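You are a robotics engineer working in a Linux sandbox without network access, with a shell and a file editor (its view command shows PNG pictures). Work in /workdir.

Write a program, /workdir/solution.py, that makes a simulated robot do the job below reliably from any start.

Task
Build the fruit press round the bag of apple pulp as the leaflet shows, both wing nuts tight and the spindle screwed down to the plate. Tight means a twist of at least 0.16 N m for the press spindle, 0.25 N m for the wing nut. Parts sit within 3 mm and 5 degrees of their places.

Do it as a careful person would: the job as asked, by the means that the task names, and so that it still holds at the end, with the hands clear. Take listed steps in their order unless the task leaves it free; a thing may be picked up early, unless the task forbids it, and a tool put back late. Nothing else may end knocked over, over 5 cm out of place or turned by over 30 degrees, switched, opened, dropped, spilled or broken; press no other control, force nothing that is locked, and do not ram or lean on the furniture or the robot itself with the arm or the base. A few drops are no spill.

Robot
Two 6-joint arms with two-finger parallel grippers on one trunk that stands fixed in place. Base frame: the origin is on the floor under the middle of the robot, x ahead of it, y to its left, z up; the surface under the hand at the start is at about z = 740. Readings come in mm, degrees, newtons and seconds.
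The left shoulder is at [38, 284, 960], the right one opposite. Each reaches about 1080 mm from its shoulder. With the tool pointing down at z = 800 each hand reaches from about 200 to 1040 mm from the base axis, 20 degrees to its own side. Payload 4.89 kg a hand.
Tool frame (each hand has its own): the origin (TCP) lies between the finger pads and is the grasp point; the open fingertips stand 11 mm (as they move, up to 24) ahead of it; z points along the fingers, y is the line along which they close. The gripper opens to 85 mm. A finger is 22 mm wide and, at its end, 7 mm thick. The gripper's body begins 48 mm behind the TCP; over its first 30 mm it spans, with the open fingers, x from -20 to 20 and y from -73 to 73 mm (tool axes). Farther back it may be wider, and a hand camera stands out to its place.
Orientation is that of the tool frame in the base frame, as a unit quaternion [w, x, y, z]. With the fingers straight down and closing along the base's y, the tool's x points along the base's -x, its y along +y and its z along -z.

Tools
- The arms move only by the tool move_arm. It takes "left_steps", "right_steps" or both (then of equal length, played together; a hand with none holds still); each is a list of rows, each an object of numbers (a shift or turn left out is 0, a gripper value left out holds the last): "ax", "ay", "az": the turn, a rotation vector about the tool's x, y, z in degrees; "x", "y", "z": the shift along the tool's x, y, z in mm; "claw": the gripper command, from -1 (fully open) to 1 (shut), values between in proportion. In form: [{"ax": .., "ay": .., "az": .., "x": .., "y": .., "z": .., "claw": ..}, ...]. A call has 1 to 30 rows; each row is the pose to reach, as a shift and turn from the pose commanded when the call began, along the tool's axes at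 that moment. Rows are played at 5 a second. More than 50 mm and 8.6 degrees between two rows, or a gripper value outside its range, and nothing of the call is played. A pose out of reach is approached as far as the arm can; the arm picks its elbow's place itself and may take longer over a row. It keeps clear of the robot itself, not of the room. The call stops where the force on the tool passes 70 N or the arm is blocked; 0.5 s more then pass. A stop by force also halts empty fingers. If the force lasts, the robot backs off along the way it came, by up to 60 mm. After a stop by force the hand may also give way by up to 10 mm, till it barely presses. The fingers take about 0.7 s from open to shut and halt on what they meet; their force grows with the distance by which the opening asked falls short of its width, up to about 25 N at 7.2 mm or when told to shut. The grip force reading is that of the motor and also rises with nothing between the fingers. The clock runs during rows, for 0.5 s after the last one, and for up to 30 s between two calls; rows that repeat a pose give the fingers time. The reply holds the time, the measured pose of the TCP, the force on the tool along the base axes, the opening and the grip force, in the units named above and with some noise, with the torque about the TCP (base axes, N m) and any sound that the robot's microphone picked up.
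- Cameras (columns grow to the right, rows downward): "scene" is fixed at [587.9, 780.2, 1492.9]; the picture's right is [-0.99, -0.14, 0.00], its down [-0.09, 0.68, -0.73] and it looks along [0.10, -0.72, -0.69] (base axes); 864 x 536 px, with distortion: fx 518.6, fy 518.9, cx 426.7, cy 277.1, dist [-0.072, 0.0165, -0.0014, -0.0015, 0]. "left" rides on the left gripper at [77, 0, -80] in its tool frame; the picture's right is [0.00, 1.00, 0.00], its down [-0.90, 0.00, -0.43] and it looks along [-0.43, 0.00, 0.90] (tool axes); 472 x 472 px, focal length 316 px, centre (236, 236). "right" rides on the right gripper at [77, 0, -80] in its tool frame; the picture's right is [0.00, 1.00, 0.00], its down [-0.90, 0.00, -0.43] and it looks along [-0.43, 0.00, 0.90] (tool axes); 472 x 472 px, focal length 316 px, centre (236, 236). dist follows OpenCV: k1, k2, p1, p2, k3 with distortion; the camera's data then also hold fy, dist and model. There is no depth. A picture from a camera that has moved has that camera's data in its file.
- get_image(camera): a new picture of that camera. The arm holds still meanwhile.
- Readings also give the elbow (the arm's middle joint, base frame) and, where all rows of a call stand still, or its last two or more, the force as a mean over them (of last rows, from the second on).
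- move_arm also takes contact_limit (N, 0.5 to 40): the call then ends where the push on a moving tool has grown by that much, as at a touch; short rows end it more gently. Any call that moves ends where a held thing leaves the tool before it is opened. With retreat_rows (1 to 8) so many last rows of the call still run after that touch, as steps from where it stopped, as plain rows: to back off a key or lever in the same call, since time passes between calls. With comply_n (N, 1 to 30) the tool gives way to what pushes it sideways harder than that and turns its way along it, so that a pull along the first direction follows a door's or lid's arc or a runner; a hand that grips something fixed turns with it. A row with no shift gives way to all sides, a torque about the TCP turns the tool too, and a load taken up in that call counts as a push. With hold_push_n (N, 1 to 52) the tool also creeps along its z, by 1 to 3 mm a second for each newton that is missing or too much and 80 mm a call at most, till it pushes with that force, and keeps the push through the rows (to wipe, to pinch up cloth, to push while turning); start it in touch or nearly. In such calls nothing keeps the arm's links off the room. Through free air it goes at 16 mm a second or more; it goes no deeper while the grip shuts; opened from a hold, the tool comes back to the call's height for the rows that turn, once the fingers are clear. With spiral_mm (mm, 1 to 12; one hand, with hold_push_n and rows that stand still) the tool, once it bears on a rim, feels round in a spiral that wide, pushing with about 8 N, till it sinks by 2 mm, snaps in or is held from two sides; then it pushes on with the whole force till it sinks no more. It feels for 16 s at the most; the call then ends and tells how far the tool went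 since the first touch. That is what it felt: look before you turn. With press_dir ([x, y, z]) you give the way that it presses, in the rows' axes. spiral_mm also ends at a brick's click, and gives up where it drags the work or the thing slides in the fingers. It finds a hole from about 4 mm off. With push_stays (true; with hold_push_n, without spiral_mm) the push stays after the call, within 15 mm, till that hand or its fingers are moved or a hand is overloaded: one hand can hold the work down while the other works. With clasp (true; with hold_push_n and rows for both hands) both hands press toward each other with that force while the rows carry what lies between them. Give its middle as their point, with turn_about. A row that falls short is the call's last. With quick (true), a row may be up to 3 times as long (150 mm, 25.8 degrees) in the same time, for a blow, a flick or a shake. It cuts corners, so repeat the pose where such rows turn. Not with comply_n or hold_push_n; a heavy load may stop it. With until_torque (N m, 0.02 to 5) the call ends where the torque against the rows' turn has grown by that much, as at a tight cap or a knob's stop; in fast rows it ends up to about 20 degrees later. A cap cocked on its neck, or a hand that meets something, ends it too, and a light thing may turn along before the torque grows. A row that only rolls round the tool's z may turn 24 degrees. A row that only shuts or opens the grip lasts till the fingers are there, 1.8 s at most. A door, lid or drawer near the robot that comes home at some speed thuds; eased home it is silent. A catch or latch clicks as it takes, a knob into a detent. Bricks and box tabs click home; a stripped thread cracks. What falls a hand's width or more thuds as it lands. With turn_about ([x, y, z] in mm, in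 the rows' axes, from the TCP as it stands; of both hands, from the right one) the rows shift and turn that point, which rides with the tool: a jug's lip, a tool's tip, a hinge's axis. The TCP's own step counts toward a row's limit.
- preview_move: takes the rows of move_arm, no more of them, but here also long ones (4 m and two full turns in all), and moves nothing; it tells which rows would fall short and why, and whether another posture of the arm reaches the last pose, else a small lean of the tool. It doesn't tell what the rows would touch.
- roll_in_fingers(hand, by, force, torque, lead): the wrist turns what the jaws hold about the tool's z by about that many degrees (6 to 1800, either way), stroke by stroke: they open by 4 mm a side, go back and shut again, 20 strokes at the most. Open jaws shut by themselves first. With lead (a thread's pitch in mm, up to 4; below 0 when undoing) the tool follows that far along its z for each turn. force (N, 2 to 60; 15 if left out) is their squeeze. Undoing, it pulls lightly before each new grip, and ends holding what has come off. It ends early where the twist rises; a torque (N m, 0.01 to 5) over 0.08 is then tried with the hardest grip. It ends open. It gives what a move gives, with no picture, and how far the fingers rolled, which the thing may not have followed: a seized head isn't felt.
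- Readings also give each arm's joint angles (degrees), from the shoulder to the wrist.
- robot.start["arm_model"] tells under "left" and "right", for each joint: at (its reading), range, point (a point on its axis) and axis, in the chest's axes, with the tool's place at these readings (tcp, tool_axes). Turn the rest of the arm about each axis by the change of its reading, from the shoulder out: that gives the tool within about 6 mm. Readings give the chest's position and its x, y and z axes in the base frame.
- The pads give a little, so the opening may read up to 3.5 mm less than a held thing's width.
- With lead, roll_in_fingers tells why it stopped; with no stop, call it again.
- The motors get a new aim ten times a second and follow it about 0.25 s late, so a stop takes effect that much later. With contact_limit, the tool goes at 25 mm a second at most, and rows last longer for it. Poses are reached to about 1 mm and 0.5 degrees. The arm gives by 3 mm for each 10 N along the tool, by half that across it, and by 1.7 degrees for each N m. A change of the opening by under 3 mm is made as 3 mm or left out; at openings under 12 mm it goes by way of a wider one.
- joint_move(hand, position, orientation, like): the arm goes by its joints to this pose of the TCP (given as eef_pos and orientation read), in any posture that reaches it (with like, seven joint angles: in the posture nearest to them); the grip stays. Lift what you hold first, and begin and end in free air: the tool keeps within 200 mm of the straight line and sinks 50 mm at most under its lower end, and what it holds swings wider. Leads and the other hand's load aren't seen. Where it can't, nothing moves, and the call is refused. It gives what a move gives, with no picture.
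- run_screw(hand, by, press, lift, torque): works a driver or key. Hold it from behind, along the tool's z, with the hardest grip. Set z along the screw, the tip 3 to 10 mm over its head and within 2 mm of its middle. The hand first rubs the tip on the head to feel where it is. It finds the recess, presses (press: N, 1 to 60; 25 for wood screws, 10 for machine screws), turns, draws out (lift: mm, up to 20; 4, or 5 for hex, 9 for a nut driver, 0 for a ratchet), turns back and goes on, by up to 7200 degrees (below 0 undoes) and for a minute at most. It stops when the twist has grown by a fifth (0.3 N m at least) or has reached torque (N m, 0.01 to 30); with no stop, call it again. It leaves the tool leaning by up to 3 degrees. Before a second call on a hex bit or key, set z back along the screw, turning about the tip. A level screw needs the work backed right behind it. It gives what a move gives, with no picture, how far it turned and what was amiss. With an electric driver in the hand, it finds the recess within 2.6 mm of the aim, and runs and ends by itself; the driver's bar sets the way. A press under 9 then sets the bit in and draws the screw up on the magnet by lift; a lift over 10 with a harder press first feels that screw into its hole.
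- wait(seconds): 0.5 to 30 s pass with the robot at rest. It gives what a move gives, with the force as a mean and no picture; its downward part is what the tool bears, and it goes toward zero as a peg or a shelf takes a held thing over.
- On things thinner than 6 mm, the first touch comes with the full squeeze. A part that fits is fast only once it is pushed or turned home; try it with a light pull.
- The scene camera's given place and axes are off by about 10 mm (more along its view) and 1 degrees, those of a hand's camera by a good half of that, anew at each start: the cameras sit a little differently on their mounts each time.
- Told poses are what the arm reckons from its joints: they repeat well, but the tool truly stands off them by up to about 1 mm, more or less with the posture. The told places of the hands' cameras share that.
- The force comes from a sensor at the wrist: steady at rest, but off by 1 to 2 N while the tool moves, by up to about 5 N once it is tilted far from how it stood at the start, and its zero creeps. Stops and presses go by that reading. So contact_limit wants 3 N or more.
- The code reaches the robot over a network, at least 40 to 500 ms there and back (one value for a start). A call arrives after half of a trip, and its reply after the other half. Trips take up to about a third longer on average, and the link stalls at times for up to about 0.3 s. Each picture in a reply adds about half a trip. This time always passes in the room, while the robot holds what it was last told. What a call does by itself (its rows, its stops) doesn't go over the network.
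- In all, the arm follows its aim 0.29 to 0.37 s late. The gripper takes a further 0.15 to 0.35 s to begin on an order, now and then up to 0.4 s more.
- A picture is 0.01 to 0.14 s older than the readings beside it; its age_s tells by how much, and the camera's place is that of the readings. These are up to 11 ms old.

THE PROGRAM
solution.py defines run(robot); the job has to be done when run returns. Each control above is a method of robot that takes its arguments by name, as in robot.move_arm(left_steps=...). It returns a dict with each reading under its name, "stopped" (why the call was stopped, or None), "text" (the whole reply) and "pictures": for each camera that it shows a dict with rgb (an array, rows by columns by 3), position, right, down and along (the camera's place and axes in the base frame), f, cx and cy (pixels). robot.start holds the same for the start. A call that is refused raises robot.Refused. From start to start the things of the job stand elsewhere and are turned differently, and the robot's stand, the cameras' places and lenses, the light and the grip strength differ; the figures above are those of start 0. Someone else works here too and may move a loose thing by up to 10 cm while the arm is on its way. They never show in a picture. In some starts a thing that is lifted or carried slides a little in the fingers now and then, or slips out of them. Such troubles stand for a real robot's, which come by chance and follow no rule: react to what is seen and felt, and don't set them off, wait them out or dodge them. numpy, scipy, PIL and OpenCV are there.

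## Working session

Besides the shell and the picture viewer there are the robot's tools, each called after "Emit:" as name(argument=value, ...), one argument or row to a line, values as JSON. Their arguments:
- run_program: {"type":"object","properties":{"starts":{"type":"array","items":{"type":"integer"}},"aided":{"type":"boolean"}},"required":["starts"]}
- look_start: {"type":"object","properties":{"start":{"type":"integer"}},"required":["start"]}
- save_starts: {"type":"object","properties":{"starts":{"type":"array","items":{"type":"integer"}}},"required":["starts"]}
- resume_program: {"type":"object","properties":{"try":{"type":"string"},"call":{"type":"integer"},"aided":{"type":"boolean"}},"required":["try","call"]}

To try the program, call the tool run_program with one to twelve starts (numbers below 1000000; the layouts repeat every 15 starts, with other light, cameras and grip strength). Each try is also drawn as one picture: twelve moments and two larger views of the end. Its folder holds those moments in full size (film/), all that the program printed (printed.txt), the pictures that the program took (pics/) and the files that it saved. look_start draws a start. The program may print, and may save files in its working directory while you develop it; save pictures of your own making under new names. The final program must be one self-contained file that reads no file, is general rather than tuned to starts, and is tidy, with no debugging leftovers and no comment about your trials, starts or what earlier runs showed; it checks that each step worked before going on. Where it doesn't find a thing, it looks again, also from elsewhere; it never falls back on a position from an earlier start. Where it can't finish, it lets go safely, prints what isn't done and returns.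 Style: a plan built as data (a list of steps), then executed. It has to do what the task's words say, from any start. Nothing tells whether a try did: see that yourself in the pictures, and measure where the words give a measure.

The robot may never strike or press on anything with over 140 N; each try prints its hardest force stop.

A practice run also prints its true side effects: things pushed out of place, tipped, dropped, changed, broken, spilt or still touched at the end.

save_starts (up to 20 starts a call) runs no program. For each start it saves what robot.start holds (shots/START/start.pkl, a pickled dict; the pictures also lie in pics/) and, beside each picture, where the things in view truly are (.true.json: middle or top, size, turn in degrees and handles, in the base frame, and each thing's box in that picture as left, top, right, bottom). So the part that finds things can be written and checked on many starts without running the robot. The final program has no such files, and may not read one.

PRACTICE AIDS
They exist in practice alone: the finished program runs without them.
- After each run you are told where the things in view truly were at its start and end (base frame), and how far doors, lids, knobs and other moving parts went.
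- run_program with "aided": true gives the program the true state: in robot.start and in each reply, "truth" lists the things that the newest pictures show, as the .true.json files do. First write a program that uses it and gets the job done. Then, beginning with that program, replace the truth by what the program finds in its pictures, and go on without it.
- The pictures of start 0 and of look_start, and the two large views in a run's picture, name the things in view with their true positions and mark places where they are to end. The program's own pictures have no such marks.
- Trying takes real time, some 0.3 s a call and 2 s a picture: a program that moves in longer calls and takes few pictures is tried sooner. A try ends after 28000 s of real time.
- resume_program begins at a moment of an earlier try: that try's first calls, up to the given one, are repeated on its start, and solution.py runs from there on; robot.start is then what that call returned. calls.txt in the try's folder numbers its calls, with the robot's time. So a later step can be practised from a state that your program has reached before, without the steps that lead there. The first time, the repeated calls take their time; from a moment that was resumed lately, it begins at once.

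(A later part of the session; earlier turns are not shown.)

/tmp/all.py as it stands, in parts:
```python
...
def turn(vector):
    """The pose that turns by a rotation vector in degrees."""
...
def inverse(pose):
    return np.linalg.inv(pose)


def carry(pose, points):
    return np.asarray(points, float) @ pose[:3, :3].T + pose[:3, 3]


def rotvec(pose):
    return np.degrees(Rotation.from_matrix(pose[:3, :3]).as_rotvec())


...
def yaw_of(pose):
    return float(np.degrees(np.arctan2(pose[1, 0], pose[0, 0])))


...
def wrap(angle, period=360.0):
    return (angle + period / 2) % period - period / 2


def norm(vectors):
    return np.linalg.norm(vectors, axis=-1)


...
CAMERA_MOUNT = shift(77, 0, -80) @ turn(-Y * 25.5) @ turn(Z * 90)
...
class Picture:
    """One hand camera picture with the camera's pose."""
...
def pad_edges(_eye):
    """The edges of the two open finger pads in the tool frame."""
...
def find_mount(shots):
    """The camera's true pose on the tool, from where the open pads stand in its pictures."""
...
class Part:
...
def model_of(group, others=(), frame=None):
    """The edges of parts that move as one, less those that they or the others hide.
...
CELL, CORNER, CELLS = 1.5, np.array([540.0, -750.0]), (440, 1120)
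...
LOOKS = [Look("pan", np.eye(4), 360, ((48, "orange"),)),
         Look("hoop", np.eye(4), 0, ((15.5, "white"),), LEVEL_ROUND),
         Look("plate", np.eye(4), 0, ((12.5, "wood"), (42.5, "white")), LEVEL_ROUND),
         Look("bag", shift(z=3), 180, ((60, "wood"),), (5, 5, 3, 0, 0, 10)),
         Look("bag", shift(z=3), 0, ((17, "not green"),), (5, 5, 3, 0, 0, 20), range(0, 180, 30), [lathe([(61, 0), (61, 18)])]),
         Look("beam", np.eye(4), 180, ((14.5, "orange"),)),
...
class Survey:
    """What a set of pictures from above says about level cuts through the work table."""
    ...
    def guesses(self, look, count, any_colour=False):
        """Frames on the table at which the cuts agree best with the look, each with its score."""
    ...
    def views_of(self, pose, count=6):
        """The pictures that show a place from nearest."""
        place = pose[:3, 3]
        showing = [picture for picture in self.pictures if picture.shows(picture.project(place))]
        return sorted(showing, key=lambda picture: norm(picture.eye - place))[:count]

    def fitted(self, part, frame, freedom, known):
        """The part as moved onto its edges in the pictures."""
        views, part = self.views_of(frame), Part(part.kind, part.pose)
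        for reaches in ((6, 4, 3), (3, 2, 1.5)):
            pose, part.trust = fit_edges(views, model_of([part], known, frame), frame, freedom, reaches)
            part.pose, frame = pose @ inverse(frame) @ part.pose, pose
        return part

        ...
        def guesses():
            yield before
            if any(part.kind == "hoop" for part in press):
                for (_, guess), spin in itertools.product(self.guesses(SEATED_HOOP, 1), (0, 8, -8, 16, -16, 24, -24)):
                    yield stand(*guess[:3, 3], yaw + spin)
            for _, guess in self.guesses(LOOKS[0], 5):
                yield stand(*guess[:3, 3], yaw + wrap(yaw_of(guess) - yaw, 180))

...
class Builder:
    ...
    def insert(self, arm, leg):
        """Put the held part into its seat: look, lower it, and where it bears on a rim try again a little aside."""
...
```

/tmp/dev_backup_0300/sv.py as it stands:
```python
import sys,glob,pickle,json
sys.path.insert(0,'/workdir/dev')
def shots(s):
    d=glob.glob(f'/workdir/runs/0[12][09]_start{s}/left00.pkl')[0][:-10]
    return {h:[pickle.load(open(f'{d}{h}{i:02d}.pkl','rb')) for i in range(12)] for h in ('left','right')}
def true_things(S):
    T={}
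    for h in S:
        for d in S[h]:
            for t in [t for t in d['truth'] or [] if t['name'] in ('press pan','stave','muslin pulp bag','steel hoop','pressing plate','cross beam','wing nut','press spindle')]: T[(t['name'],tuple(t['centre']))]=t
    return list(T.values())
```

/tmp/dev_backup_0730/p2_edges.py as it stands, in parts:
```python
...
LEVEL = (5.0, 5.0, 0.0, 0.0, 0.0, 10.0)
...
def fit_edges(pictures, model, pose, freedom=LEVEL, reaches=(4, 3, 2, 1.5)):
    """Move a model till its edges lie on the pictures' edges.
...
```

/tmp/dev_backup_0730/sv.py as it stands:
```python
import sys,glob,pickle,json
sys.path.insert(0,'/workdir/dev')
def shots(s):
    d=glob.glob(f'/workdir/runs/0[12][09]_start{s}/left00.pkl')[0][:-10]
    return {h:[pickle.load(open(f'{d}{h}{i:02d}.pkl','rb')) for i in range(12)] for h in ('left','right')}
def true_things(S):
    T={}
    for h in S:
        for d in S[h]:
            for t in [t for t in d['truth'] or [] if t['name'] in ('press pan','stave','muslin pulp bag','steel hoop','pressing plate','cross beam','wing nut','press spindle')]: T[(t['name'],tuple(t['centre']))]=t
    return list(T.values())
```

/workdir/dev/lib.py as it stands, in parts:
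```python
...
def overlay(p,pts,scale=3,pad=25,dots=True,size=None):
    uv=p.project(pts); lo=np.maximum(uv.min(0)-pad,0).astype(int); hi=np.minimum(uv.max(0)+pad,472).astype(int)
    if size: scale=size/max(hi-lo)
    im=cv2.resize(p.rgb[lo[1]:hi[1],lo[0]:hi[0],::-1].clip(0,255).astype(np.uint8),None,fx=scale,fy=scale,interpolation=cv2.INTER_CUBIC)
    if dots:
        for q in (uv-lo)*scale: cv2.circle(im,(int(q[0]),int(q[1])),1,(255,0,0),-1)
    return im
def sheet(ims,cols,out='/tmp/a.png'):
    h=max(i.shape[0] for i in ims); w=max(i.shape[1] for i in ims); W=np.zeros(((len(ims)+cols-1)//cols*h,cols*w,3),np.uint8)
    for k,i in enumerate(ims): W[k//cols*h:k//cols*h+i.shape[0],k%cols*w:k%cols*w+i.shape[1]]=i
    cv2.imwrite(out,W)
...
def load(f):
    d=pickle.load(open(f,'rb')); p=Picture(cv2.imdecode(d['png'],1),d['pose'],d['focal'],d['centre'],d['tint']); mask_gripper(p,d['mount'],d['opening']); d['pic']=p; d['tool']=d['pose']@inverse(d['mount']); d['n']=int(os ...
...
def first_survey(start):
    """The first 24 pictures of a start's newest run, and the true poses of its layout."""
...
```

View /tmp/a.png

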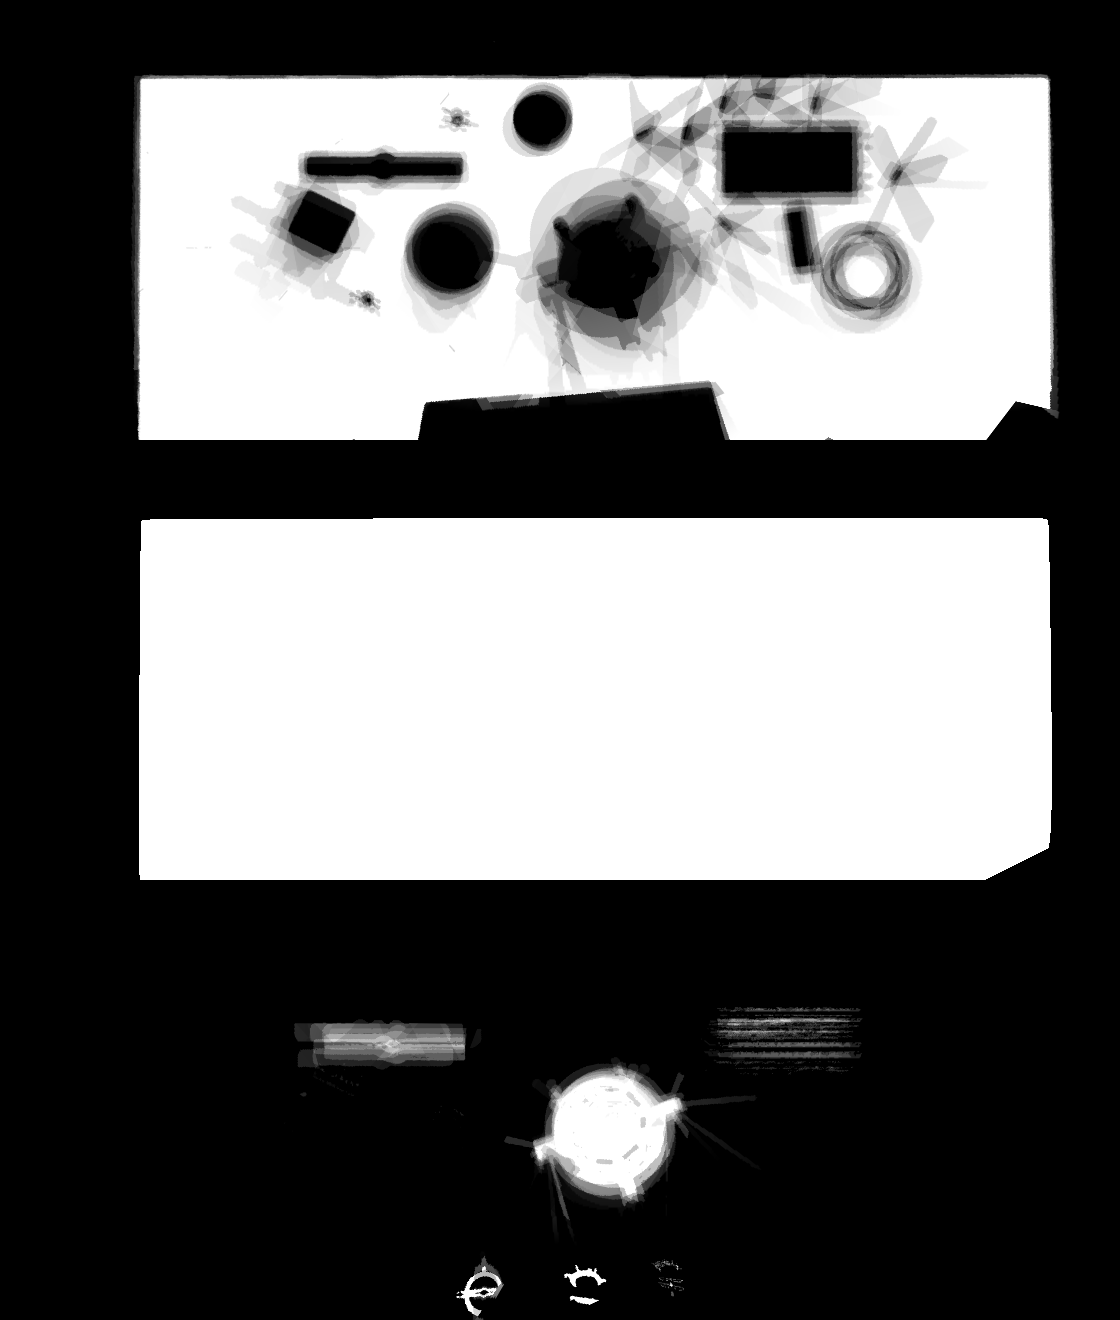

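```bash
cd /workdir/dev; export OMP_NUM_THREADS=1; cat > /tmp/k3.py <<'E'
import sys; sys.path.insert(0,'/workdir/dev')
from lib import *
import resource
for s in map(int,sys.argv[1:]):
    P,T=first_survey(s); tp=[t for t in T if t.kind=='pan'][0]
    S=Survey(P,np.zeros(CELLS,np.float32)); G=S.guesses(LOOKS[0],5); t=time.time()
    R=[]
    for spin in range(0,360,15):
        f=G[0][1]@turn(Z*spin); p=S.fitted(Part('pan',f),f,LEVEL,[]); R.append((round(p.trust,2),round(wrap(yaw_of(p.pose)-yaw_of(tp.pose)))))
    R.sort(reverse=True)
    print(s,[(round(float(g[0]),2),round(norm((g[1]-tp.pose)[:2,3])),round(wrap(yaw_of(g[1])-yaw_of(tp.pose)))) for g in G[:3]],[(float(a),b) for a,b in R[:5]],f'{time.time()-t:.0f}s',resource.getrusage(0).ru_maxrss//1000,'MB',flush=True)
E
(python /tmp/k3.py 100 101 102 104 105 107 108 110 114 >/tmp/s1.txt & python /tmp/k3.py 40 41 42 43 44 45 46 47 48 49 50 51 > /tmp/s2.txt; wait); cat /tmp/s1.txt /tmp/s2.txt; cat p2_edges.py | sed -n 1,75p
```

```text
100 [(0.48, 4, -46), (0.45, 18, 95), (0.44, 29, -127)] [(0.37, 0), (0.34, 180), (0.18, 133), (0.18, 90), (0.18, 14)] 20s 291 MB
101 [(0.61, 2, -1), (0.16, 346, -159)] [(0.75, 180), (0.75, 0), (0.47, 135), (0.47, -45), (0.42, -90)] 22s 448 MB
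102 [(0.56, 1, -1)] [(0.78, 179), (0.78, -1), (0.47, 45), (0.47, -135), (0.46, 89)] 20s 450 MB
104 [(0.58, 1, -1), (0.15, 384, 165)] [(0.77, 179), (0.77, -1), (0.51, 90), (0.5, -90), (0.43, 135)] 18s 453 MB
105 [(0.49, 2, -1)] [(0.47, 0), (0.47, -180), (0.3, 90), (0.3, -90), (0.26, 45)] 17s 455 MB
107 [(0.56, 1, 0), (0.53, 16, 84)] [(0.74, 180), (0.74, 0), (0.46, 90), (0.46, -90), (0.43, 45)] 18s 455 MB
108 [(0.59, 1, 1)] [(0.66, 0), (0.66, -180), (0.39, 90), (0.39, -90), (0.36, 135)] 18s 455 MB
110 [(0.55, 2, -1), (0.52, 15, -33), (0.52, 12, -85)] [(0.66, 0), (0.65, 180), (0.39, 89), (0.39, -91), (0.33, 134)] 18s 455 MB
114 [(0.59, 2, -1), (0.48, 19, 167)] [(0.66, 0), (0.65, 180), (0.36, 135), (0.36, -45), (0.35, 45)] 19s 459 MB
40 [(0.59, 1, 0), (0.51, 19, 167)] [(0.73, 0), (0.73, -180), (0.44, 135), (0.43, 90), (0.43, 45)] 19s 292 MB
41 [(0.59, 2, -1), (0.49, 21, -168), (0.17, 347, -159)] [(0.81, 180), (0.81, 0), (0.48, 135), (0.48, 90), (0.48, -45)] 18s 447 MB
42 [(0.56, 2, -1), (0.16, 423, -83)] [(0.71, -1), (0.7, 179), (0.5, -91), (0.49, 89), (0.45, 45)] 19s 449 MB
43 [(0.55, 2, 1), (0.5, 15, -83)] [(0.65, 1), (0.65, -179), (0.41, 91), (0.41, -89), (0.38, 46)] 18s 451 MB
44 [(0.58, 1, -1), (0.17, 384, 165)] [(0.62, 179), (0.62, -1), (0.42, 89), (0.42, -91), (0.39, 45)] 18s 454 MB
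45 [(0.52, 1, -1)] [(0.55, 0), (0.55, -180), (0.38, 90), (0.37, -90), (0.33, 135)] 18s 454 MB
46 [(0.55, 1, -1), (0.54, 13, 85), (0.17, 316, 139)] [(0.78, 0), (0.77, -180), (0.47, 90), (0.47, -90), (0.43, 45)] 14s 454 MB
47 [(0.55, 1, 0), (0.53, 14, 84), (0.16, 457, 158)] [(0.71, 180), (0.71, 0), (0.45, 90), (0.45, 45), (0.45, -90)] 18s 454 MB
48 [(0.59, 2, 1)] [(0.79, 0), (0.78, -180), (0.46, 90), (0.46, -90), (0.43, 45)] 19s 458 MB
49 [(0.6, 2, 1), (0.51, 19, -169)] [(0.7, 0), (0.7, -180), (0.44, 90), (0.44, -90), (0.39, 135)] 17s 462 MB
50 [(0.57, 1, -1), (0.51, 16, 35)] [(0.63, 0), (0.62, 180), (0.4, 90), (0.4, -90), (0.34, 135)] 18s 462 MB
51 [(0.54, 2, 0)] [(0.78, 0), (0.77, 180), (0.44, 90), (0.44, -90), (0.41, 135)] 15s 473 MB


# ---------------------------------------------------------------- pictures and edge fitting

CAMERA_MOUNT = shift(77, 0, -80) @ turn(-Y * 25.5) @ turn(Z * 90)


def sample(image, uv):
    """Bilinear values of an image at pixel positions (the first pixel's middle is 0.5, 0.5)."""
    uv = np.clip(np.nan_to_num(np.asarray(uv, np.float32)), -50, 4000) - 0.5
    flat = uv.reshape(-1, 2)
    rows = -(-len(flat) // 512)
    grid = np.zeros((max(rows, 1) * 512, 2), np.float32)
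    grid[:len(flat)] = flat
    values = cv2.remap(image, grid.reshape(-1, 512, 2), None, cv2.INTER_LINEAR, borderMode=cv2.BORDER_REPLICATE)
    return values.reshape(-1, *image.shape[2:])[:len(flat)].reshape(uv.shape[:-1] + image.shape[2:])


class Picture:
    """One hand camera picture with the camera's pose."""

    def __init__(self, rgb, pose, focal, centre, tint=None):
        self.rgb = np.asarray(rgb, np.float32)
        self.grey = self.rgb.mean(2)
        self.pose, self.focal, self.centre, self.tint = pose, focal, np.asarray(centre, float), tint
        self.clear = np.ones(self.grey.shape, np.float32)

    @property
    def eye(self):
        return self.pose[:3, 3]

    def project(self, points):
        local = (np.asarray(points, float) - self.eye) @ self.pose[:3, :3]
        return self.centre + self.focal * local[..., :2] / np.maximum(local[..., 2:], 1e-3)

    def rays(self, uv):
        flat = (np.asarray(uv, float) - self.centre) / self.focal
        return unit(np.concatenate([flat, np.ones_like(flat[..., :1])], -1) @ self.pose[:3, :3].T)

    def shows(self, uv):
        """Which pixel positions lie in the picture and off the gripper."""
        inside = ((uv > 3) & (uv < np.array(self.grey.shape[::-1]) - 3)).all(-1)
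        return inside & (sample(self.clear, uv) > 0.5)


ANY, BRIGHT, DARK, WARM, RIDGE = range(5)


class Edges:
    """Sample points on a model's edges: place, direction, the way out, and what the inner side looks like."""

    def __init__(self):
        self.points, self.along, self.out = np.zeros((3, 0, 3))
        self.kind = np.zeros(0, int)

    def add(self, points, along, out, kind, keep=True):
        points = np.atleast_2d(points)
        keep = np.broadcast_to(keep, len(points))
        self.points = np.vstack([self.points, points[keep]])
        self.along = np.vstack([self.along, np.broadcast_to(along, points.shape)[keep]])
        self.out = np.vstack([self.out, np.broadcast_to(out, points.shape)[keep]])
        self.kind = np.r_[self.kind, np.broadcast_to(kind, len(points))[keep]]

    def line(self, a, b, count, out, kind):
        self.add(np.linspace(a, b, count), unit(np.subtract(b, a, dtype=float)), out, kind)

    def ring(self, centre, radius, count, kind, keep=None):
        """A level circle; `keep` picks points from their places and outward directions."""
        out = heading(np.arange(count) * 360.0 / count)
        points = np.asarray(centre, float) + radius * out
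        self.add(points, np.cross(Z, out), out, kind, True if keep is None else keep(points, out))


def match_edges(picture, edges, pose, reach):
    """For each model point the nearest fitting picture edge: its pixel, the normal, and whether one was found."""
```

```bash
cd /workdir/dev; export OMP_NUM_THREADS=1; sed -n 75,206p p2_edges.py; cat > /tmp/k4.py <<'E'
import sys; sys.path.insert(0,'/workdir/dev')
from lib import *
ims=[]
for s in (100,105,101):
    P,T=first_survey(s); tp=[t for t in T if t.kind=='pan'][0]
    S=Survey(P,np.zeros(CELLS,np.float32)); p=S.fitted(Part('pan',tp.pose),tp.pose,LEVEL,[])
    V=S.views_of(p.pose); m=model_of([p])
    print(s,p.trust,(p.pose-tp.pose)[:3,3],[(P.index(v),round(fit_edges([v],m,p.pose,(.01,)*6,(1.5,))[1],2),round(fit_edges([v],m,p.pose,LEVEL,(6,4,3,2,1.5))[1],2),(fit_edges([v],m,p.pose,LEVEL,(6,4,3,2,1.5))[0]-tp.pose)[:3,3].round(1).tolist()) for v in V])
    ims+=[overlay(v,carry(p.pose,m(carry(inverse(p.pose),v.eye)).points),pad=10,size=420) for v in V[:3]]
sheet(ims,3)
E
python /tmp/k4.py
```

```text
    """For each model point the nearest fitting picture edge: its pixel, the normal, and whether one was found."""
    points = carry(pose, edges.points)
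    uv = picture.project(points)
    along = unit(picture.project(points + 0.1 * edges.along @ pose[:3, :3].T) - uv)
    normal = np.stack([-along[:, 1], along[:, 0]], 1)
    outward = ((picture.project(points + 0.1 * edges.out @ pose[:3, :3].T) - uv) * normal).sum(1)
    normal *= np.where(outward < 0, -1, 1)[:, None]
    steps = np.arange(-reach - 3.5, reach + 3.51, 0.25)
    across = uv[:, None] + normal[:, None] * steps[:, None]
    profile = np.mean([sample(picture.rgb, across + along[:, None] * k) for k in (-1, 0, 1)], 0)
    slope = ndimage.gaussian_filter1d(profile, 3, axis=1, order=1) * 4
    crest = ndimage.gaussian_filter1d(profile[..., :2].mean(2), 4, axis=1, order=2) * -16
    answers = [norm(slope) / np.sqrt(3), -slope.mean(2), slope.mean(2), slope[..., 1] - slope[..., 0], crest]
    answer = np.choose(edges.kind[:, None], answers)
    peak = np.zeros(answer.shape, bool)
    peak[:, 1:-1] = (answer[:, 1:-1] >= answer[:, :-2]) & (answer[:, 1:-1] > answer[:, 2:]) & (answer[:, 1:-1] > 2.5)
    merit = np.where(peak & (abs(steps) <= reach), np.sqrt(abs(answer)) * np.exp(-0.5 * (steps / reach) ** 2), 0)
    best, row = np.clip(merit.argmax(1), 1, len(steps) - 2), np.arange(len(uv))
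    before, at, after = answer[row, best - 1], answer[row, best], answer[row, best + 1]
    offset = steps[best] + 0.25 * np.clip(0.5 * (before - after) / np.minimum(before - 2 * at + after, -1e-6), -1, 1)
    shown = picture.shows(uv) & picture.shows(uv + 2 * normal) & picture.shows(uv - 2 * normal)
    return uv + normal * offset[:, None], normal, shown & (merit.max(1) > 0), shown


LEVEL = (5.0, 5.0, 0.0, 0.0, 0.0, 10.0)
LEVEL_ROUND = (5.0, 5.0, 0.0, 0.0, 0.0, 0.0)


def nudge(pose, change):
    return pose @ shift(*change[:3]) @ turn(change[3:])


def fit_edges(pictures, model, pose, freedom=LEVEL, reaches=(4, 3, 2, 1.5)):
    """Move a model till its edges lie on the pictures' edges.

    `model` gives the edges for an eye in the model's frame; `freedom` is how far each of the six
    coordinates may be expected to be off. Returns the pose and the share of the edges that was found.
    """
    freedom = np.array(freedom, float)
    free = np.flatnonzero(freedom)
    change = np.zeros(6)
    share = 0.0
    for reach in reaches:
        here = nudge(pose, change)
        found, shown = [], 0
        for picture in pictures:
            edges = model(carry(inverse(here), picture.eye))
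            if len(edges.points):
                uv, normal, hit, seen = match_edges(picture, edges, here, reach)
                found.append((picture, edges.points[hit], uv[hit], normal[hit]))
                shown += seen.sum()
        if sum(len(entry[1]) for entry in found) < 8:
            return here, 0.0

        def misses(values):
            moved = nudge(pose, values)
            return np.concatenate([((p.project(carry(moved, points)) - uv) * normal).sum(1) for p, points, uv, normal in found])

        for _ in range(4):
            miss = misses(change)
            slopes = np.stack([(misses(change + 0.01 * np.eye(6)[k]) - miss) / 0.01 for k in free], 1)
            weight = 1 / (1 + (miss / (0.25 * reach)) ** 2)
            stiffness = slopes.T @ (slopes * weight[:, None]) + np.diag(1 / freedom[free] ** 2)
            change[free] -= np.linalg.solve(stiffness, slopes.T @ (miss * weight) + change[free] / freedom[free] ** 2)
        share = float((abs(misses(change)) < 0.8).sum() / max(shown, 1))
    return nudge(pose, change), share


def fits_better(picture, edges, pose, rival):
    """By how much a pose fits a picture better than its rival, judged by those edges alone that tell the two apart."""
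    shares = []
    for one, other in ((pose, rival), (rival, pose)):
        uv, normal, hit, shown = match_edges(picture, edges, one, 1.5)
        here, there = picture.project(carry(one, edges.points)), picture.project(carry(other, edges.points))
        telling = shown & (abs(((there - here) * normal).sum(1)) > 2.5)
        shares.append((telling & hit & (abs(((uv - here) * normal).sum(1)) < 1)).sum() / (telling.sum() + 4))
    return shares[0] - shares[1]


def pad_edges(_eye):
    """The edges of the two open finger pads in the tool frame."""
    edges = Edges()
    for side in (-1, 1):
        face = side * 42.6
        edges.line([-11, face, -24.2], [-11, face, 4], 24, -side * Y, DARK)
        edges.line([-5, face, 11], [7, face, 11], 8, Z, DARK)
        edges.line([11, face + side * 1.37, -24.2], [11, face + side * 1.37, 6], 20, side * Y, DARK)
        edges.line([11, face + side * 6.52, -24.2], [11, face + side * 6.52, -8], 12, -side * Y, DARK)
        edges.line([-11, face + side * 0.4, -26.24], [-11, face + side * 1.2, -26.24], 2, -Z, DARK)
    return edges


def find_mount(shots):
    """The camera's true pose on the tool, from where the open pads stand in its pictures."""
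    picture = Picture(np.median([shot["rgb"] for shot in shots], 0), CAMERA_MOUNT, shots[0]["f"], (shots[0]["cx"], shots[0]["cy"]))
    span = 36
    grey = np.pad(cv2.GaussianBlur(np.minimum(picture.grey, 110), (0, 0), 1.2), 2 * span, mode="edge")
    edges = pad_edges(None)
    guesses = []
    for depth, roll in itertools.product(range(-16, 17, 2), (-1.2, 0, 1.2)):
        picture.pose = nudge(CAMERA_MOUNT, [0, 0, depth, 0, 0, roll])
        uv = picture.project(edges.points)
        out = unit(picture.project(edges.points + 0.1 * edges.out) - uv)
        score = 0
        for sign in (1, -1):
            for u, v in np.round(uv + 2.5 * sign * out + span).astype(int):
                score = score + sign * grey[v:v + 2 * span + 1, u:u + 2 * span + 1]
        down, right = np.array(np.unravel_index(score.argmax(), score.shape)) - span
        guesses.append((score.max(), [-0.32 * right, -0.32 * down, depth, 0, 0, roll]))
    picture.pose = nudge(CAMERA_MOUNT, max(guesses)[1])
    tool, share = fit_edges([picture], pad_edges, np.eye(4), (8, 8, 8, 3, 3, 3), (5, 4, 3, 2, 1.5, 1.2))
    return inverse(tool) @ picture.pose, share


SOCKET_RADIUS, SOCKET_TOP, PAN_FLOOR, PAN_RADIUS = 53.0, 65.1, 50.0, 85.3


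def socket_pose(pan, number):
    """Where a stave's foot stands in this socket: x along its width, y across it."""
    return pan @ turn(Z * (22.5 + 45 * number)) @ shift(SOCKET_RADIUS, 0, PAN_FLOOR) @ turn(Z * 90)


def pan_edges(eye):
    edges = Edges()
    for number in range(8):
        mouth = socket_pose(np.eye(4), number) @ shift(z=SOCKET_TOP - PAN_FLOOR)
        for side in (-1, 1):
            edges.line(*carry(mouth, [[-12.5, side * 6.5, 0], [12.5, side * 6.5, 0]]), 6, mouth[:3, 1], RIDGE)
            edges.line(*carry(mouth, [[side * 16.6, -2.3, 0], [side * 16.6, 2.3, 0]]), 2, mouth[:3, 0], RIDGE)
    edges.ring([0, 0, 61.5], PAN_RADIUS, 72, WARM,
               lambda points, out: (((points - eye) * out).sum(1) > 0) & (abs(out[:, 1]) > 0.24) & (out[:, 1] > -0.97))
    return edges
100 0.4251889168765743 [ 0.61 -0.45  0.  ] [(5, 0.21, 0.46, [4.2, 0.5, 0.0]), (10, 0.52, 0.53, [0.0, 0.7, 0.0]), (11, 0.32, 0.49, [0.8, 3.0, 0.0]), (23, 0.71, 0.71, [0.2, -0.5, 0.0]), (4, 0.38, 0.47, [1.1, -0.1, 0.0]), (16, 0.85, 0.87, [1.2, -0.4, 0.0])]
105 0.47387387387387386 [ 0.54  0.67 -0.  ] [(16, 0.62, 0.81, [0.4, -0.2, -0.0]), (4, 0.31, 0.85, [1.0, 1.9, -0.0]), (23, 0.43, 0.83, [-0.9, -0.0, -0.0]), (11, 0.3, 0.9, [-1.0, 1.9, -0.0]), (15, 0.77, 0.8, [0.9, 0.3, -0.0]), (3, 0.43, 0.82, [2.7, 1.3, -0.0])]
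101 0.7302452316076294 [ 1.44 -0.01  0.  ] [(5, 0.84, 0.83, [1.8, 0.1, 0.0]), (16, 0.63, 0.76, [0.7, 0.2, 0.0]), (4, 0.72, 0.71, [1.7, -0.4, 0.0]), (23, 0.6, 0.84, [0.1, 0.3, 0.0]), (11, 0.74, 0.82, [1.5, 0.1, 0.0]), (3, 0.76, 0.74, [1.8, -0.3, 0.0])]
```

View /tmp/a.png

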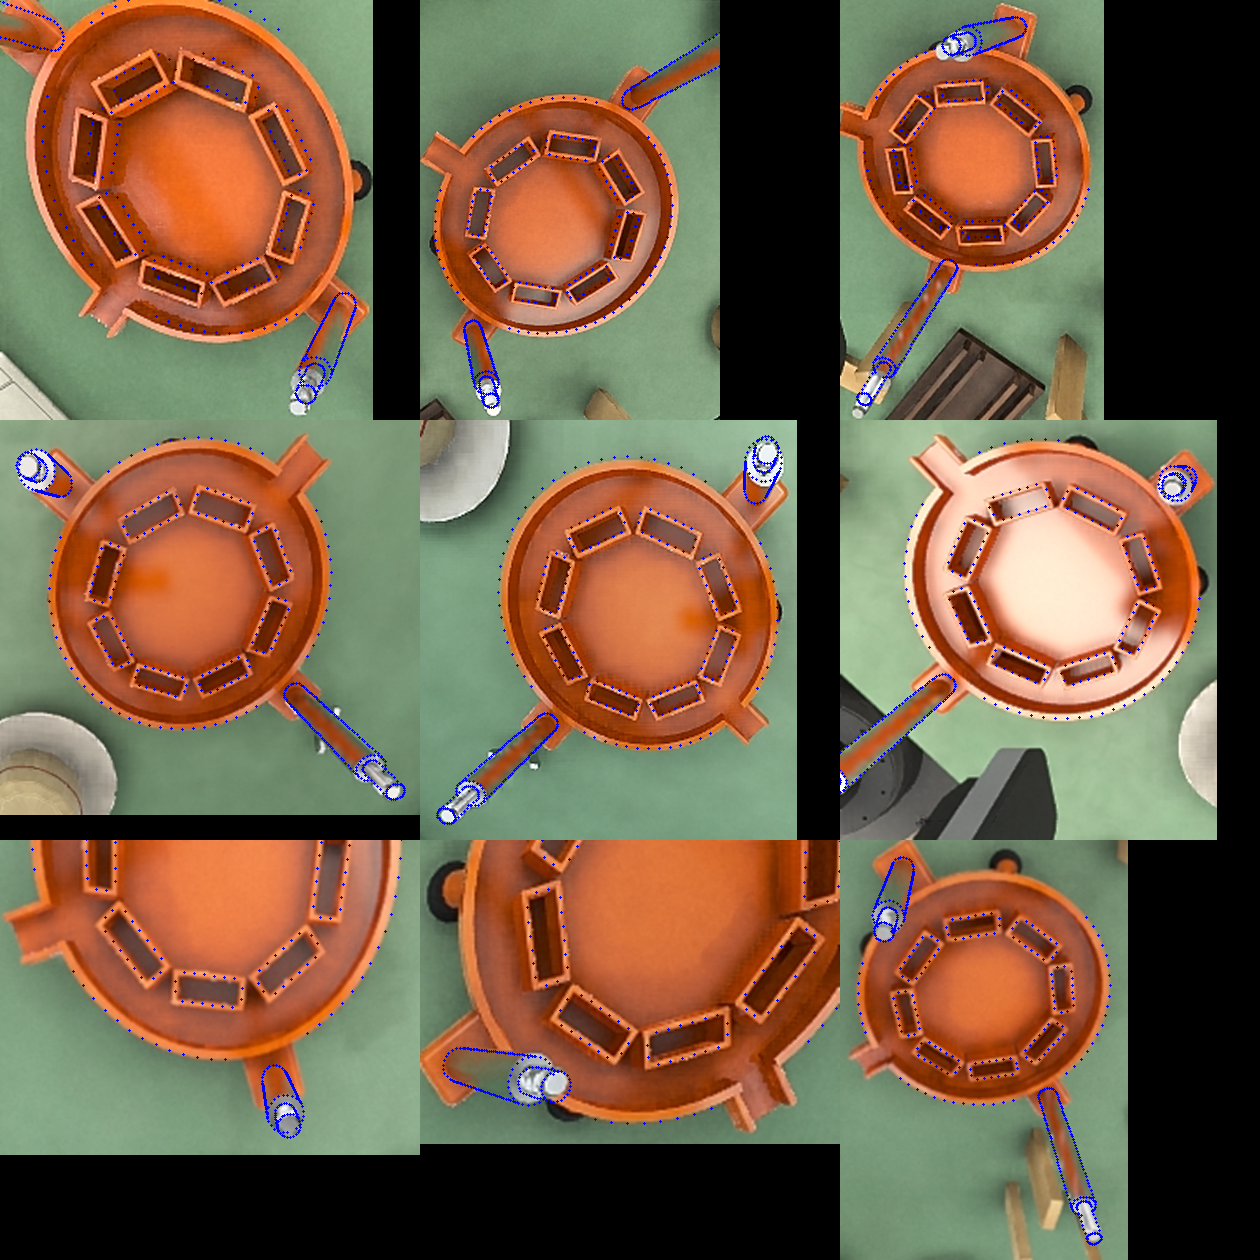

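```bash
cd /workdir/dev; export OMP_NUM_THREADS=1; grep -h "mount" /workdir/runs/0{26,27,28,30}_start*/log.txt | awk '{print $3,$4}' | sort | uniq -c | sort -k3 -n | head -20; cat > /tmp/k5.py <<'E'
import sys; sys.path.insert(0,'/workdir/dev')
from lib import *
ims=[]
for s,k in ((100,0),(105,0),(101,0)):
    out,T=pickle.load(open(f'/workdir/dev/first/{s}.pkl','rb')); m,S=out[k]
    S=[dict(x,rgb=cv2.imdecode(np.frombuffer(x['rgb'],np.uint8),1)[...,::-1]) for x in S]
    e=inverse(CAMERA_MOUNT)@m; print(s,e[:3,3],rotvec(e),find_mount(S)[1],{k:v for k,v in S[0].items() if k not in('rgb',)})
    p=Picture(np.median([x['rgb'] for x in S],0),m,S[0]['f'],(S[0]['cx'],S[0]['cy']))
    pts=pad_edges(None).points
    ims+=[overlay(p,pts[:len(pts)//2],pad=14,size=600),overlay(p,pts[len(pts)//2:],pad=14,size=600)]
sheet([ims[i] for i in (0,2,4,1,3,5)],3)
E
python /tmp/k5.py
```

```text
      1 left 0.76
      2 right 0.98
      1 left 0.99
      1 right 0.99
     45 right 1.0
     46 left 1.0
100 [ 2.03 -1.84  9.57] [-0.22 -0.01  0.07] 0.7559055118110236 {'position': [576.4, 690.6, 1132.5], 'right': [-0.0005, 1.0, -0.002], 'down': [0.8622, 0.0015, 0.5067], 'along': [0.5067, -0.0014, -0.8622], 'f': 316.3, 'cx': 236.0, 'cy': 236.0, 'age_s': 0.026, 'name': '/workdir/runs/030_start100/pics/035_left.png'}
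105 [ 2.01  0.28 -1.89] [ 0.21 -0.12 -0.  ] 1.0 {'position': [575.5, 689.7, 1132.9], 'right': [-0.0, 1.0, 0.0023], 'down': [0.8617, -0.0011, 0.5074], 'along': [0.5074, 0.002, -0.8617], 'f': 316.3, 'cx': 236.0, 'cy': 236.0, 'age_s': 0.12, 'name': '/workdir/runs/030_start105/pics/035_left.png'}
101 [-4.73  1.04 -6.18] [-0.51  0.56 -0.03] 1.0 {'position': [576.6, 689.3, 1132.5], 'right': [0.0002, 1.0, -0.0026], 'down': [0.861, 0.0011, 0.5085], 'along': [0.5085, -0.0024, -0.861], 'f': 316.3, 'cx': 236.0, 'cy': 236.0, 'age_s': 0.033, 'name': '/workdir/runs/030_start101/pics/035_left.png'}
```

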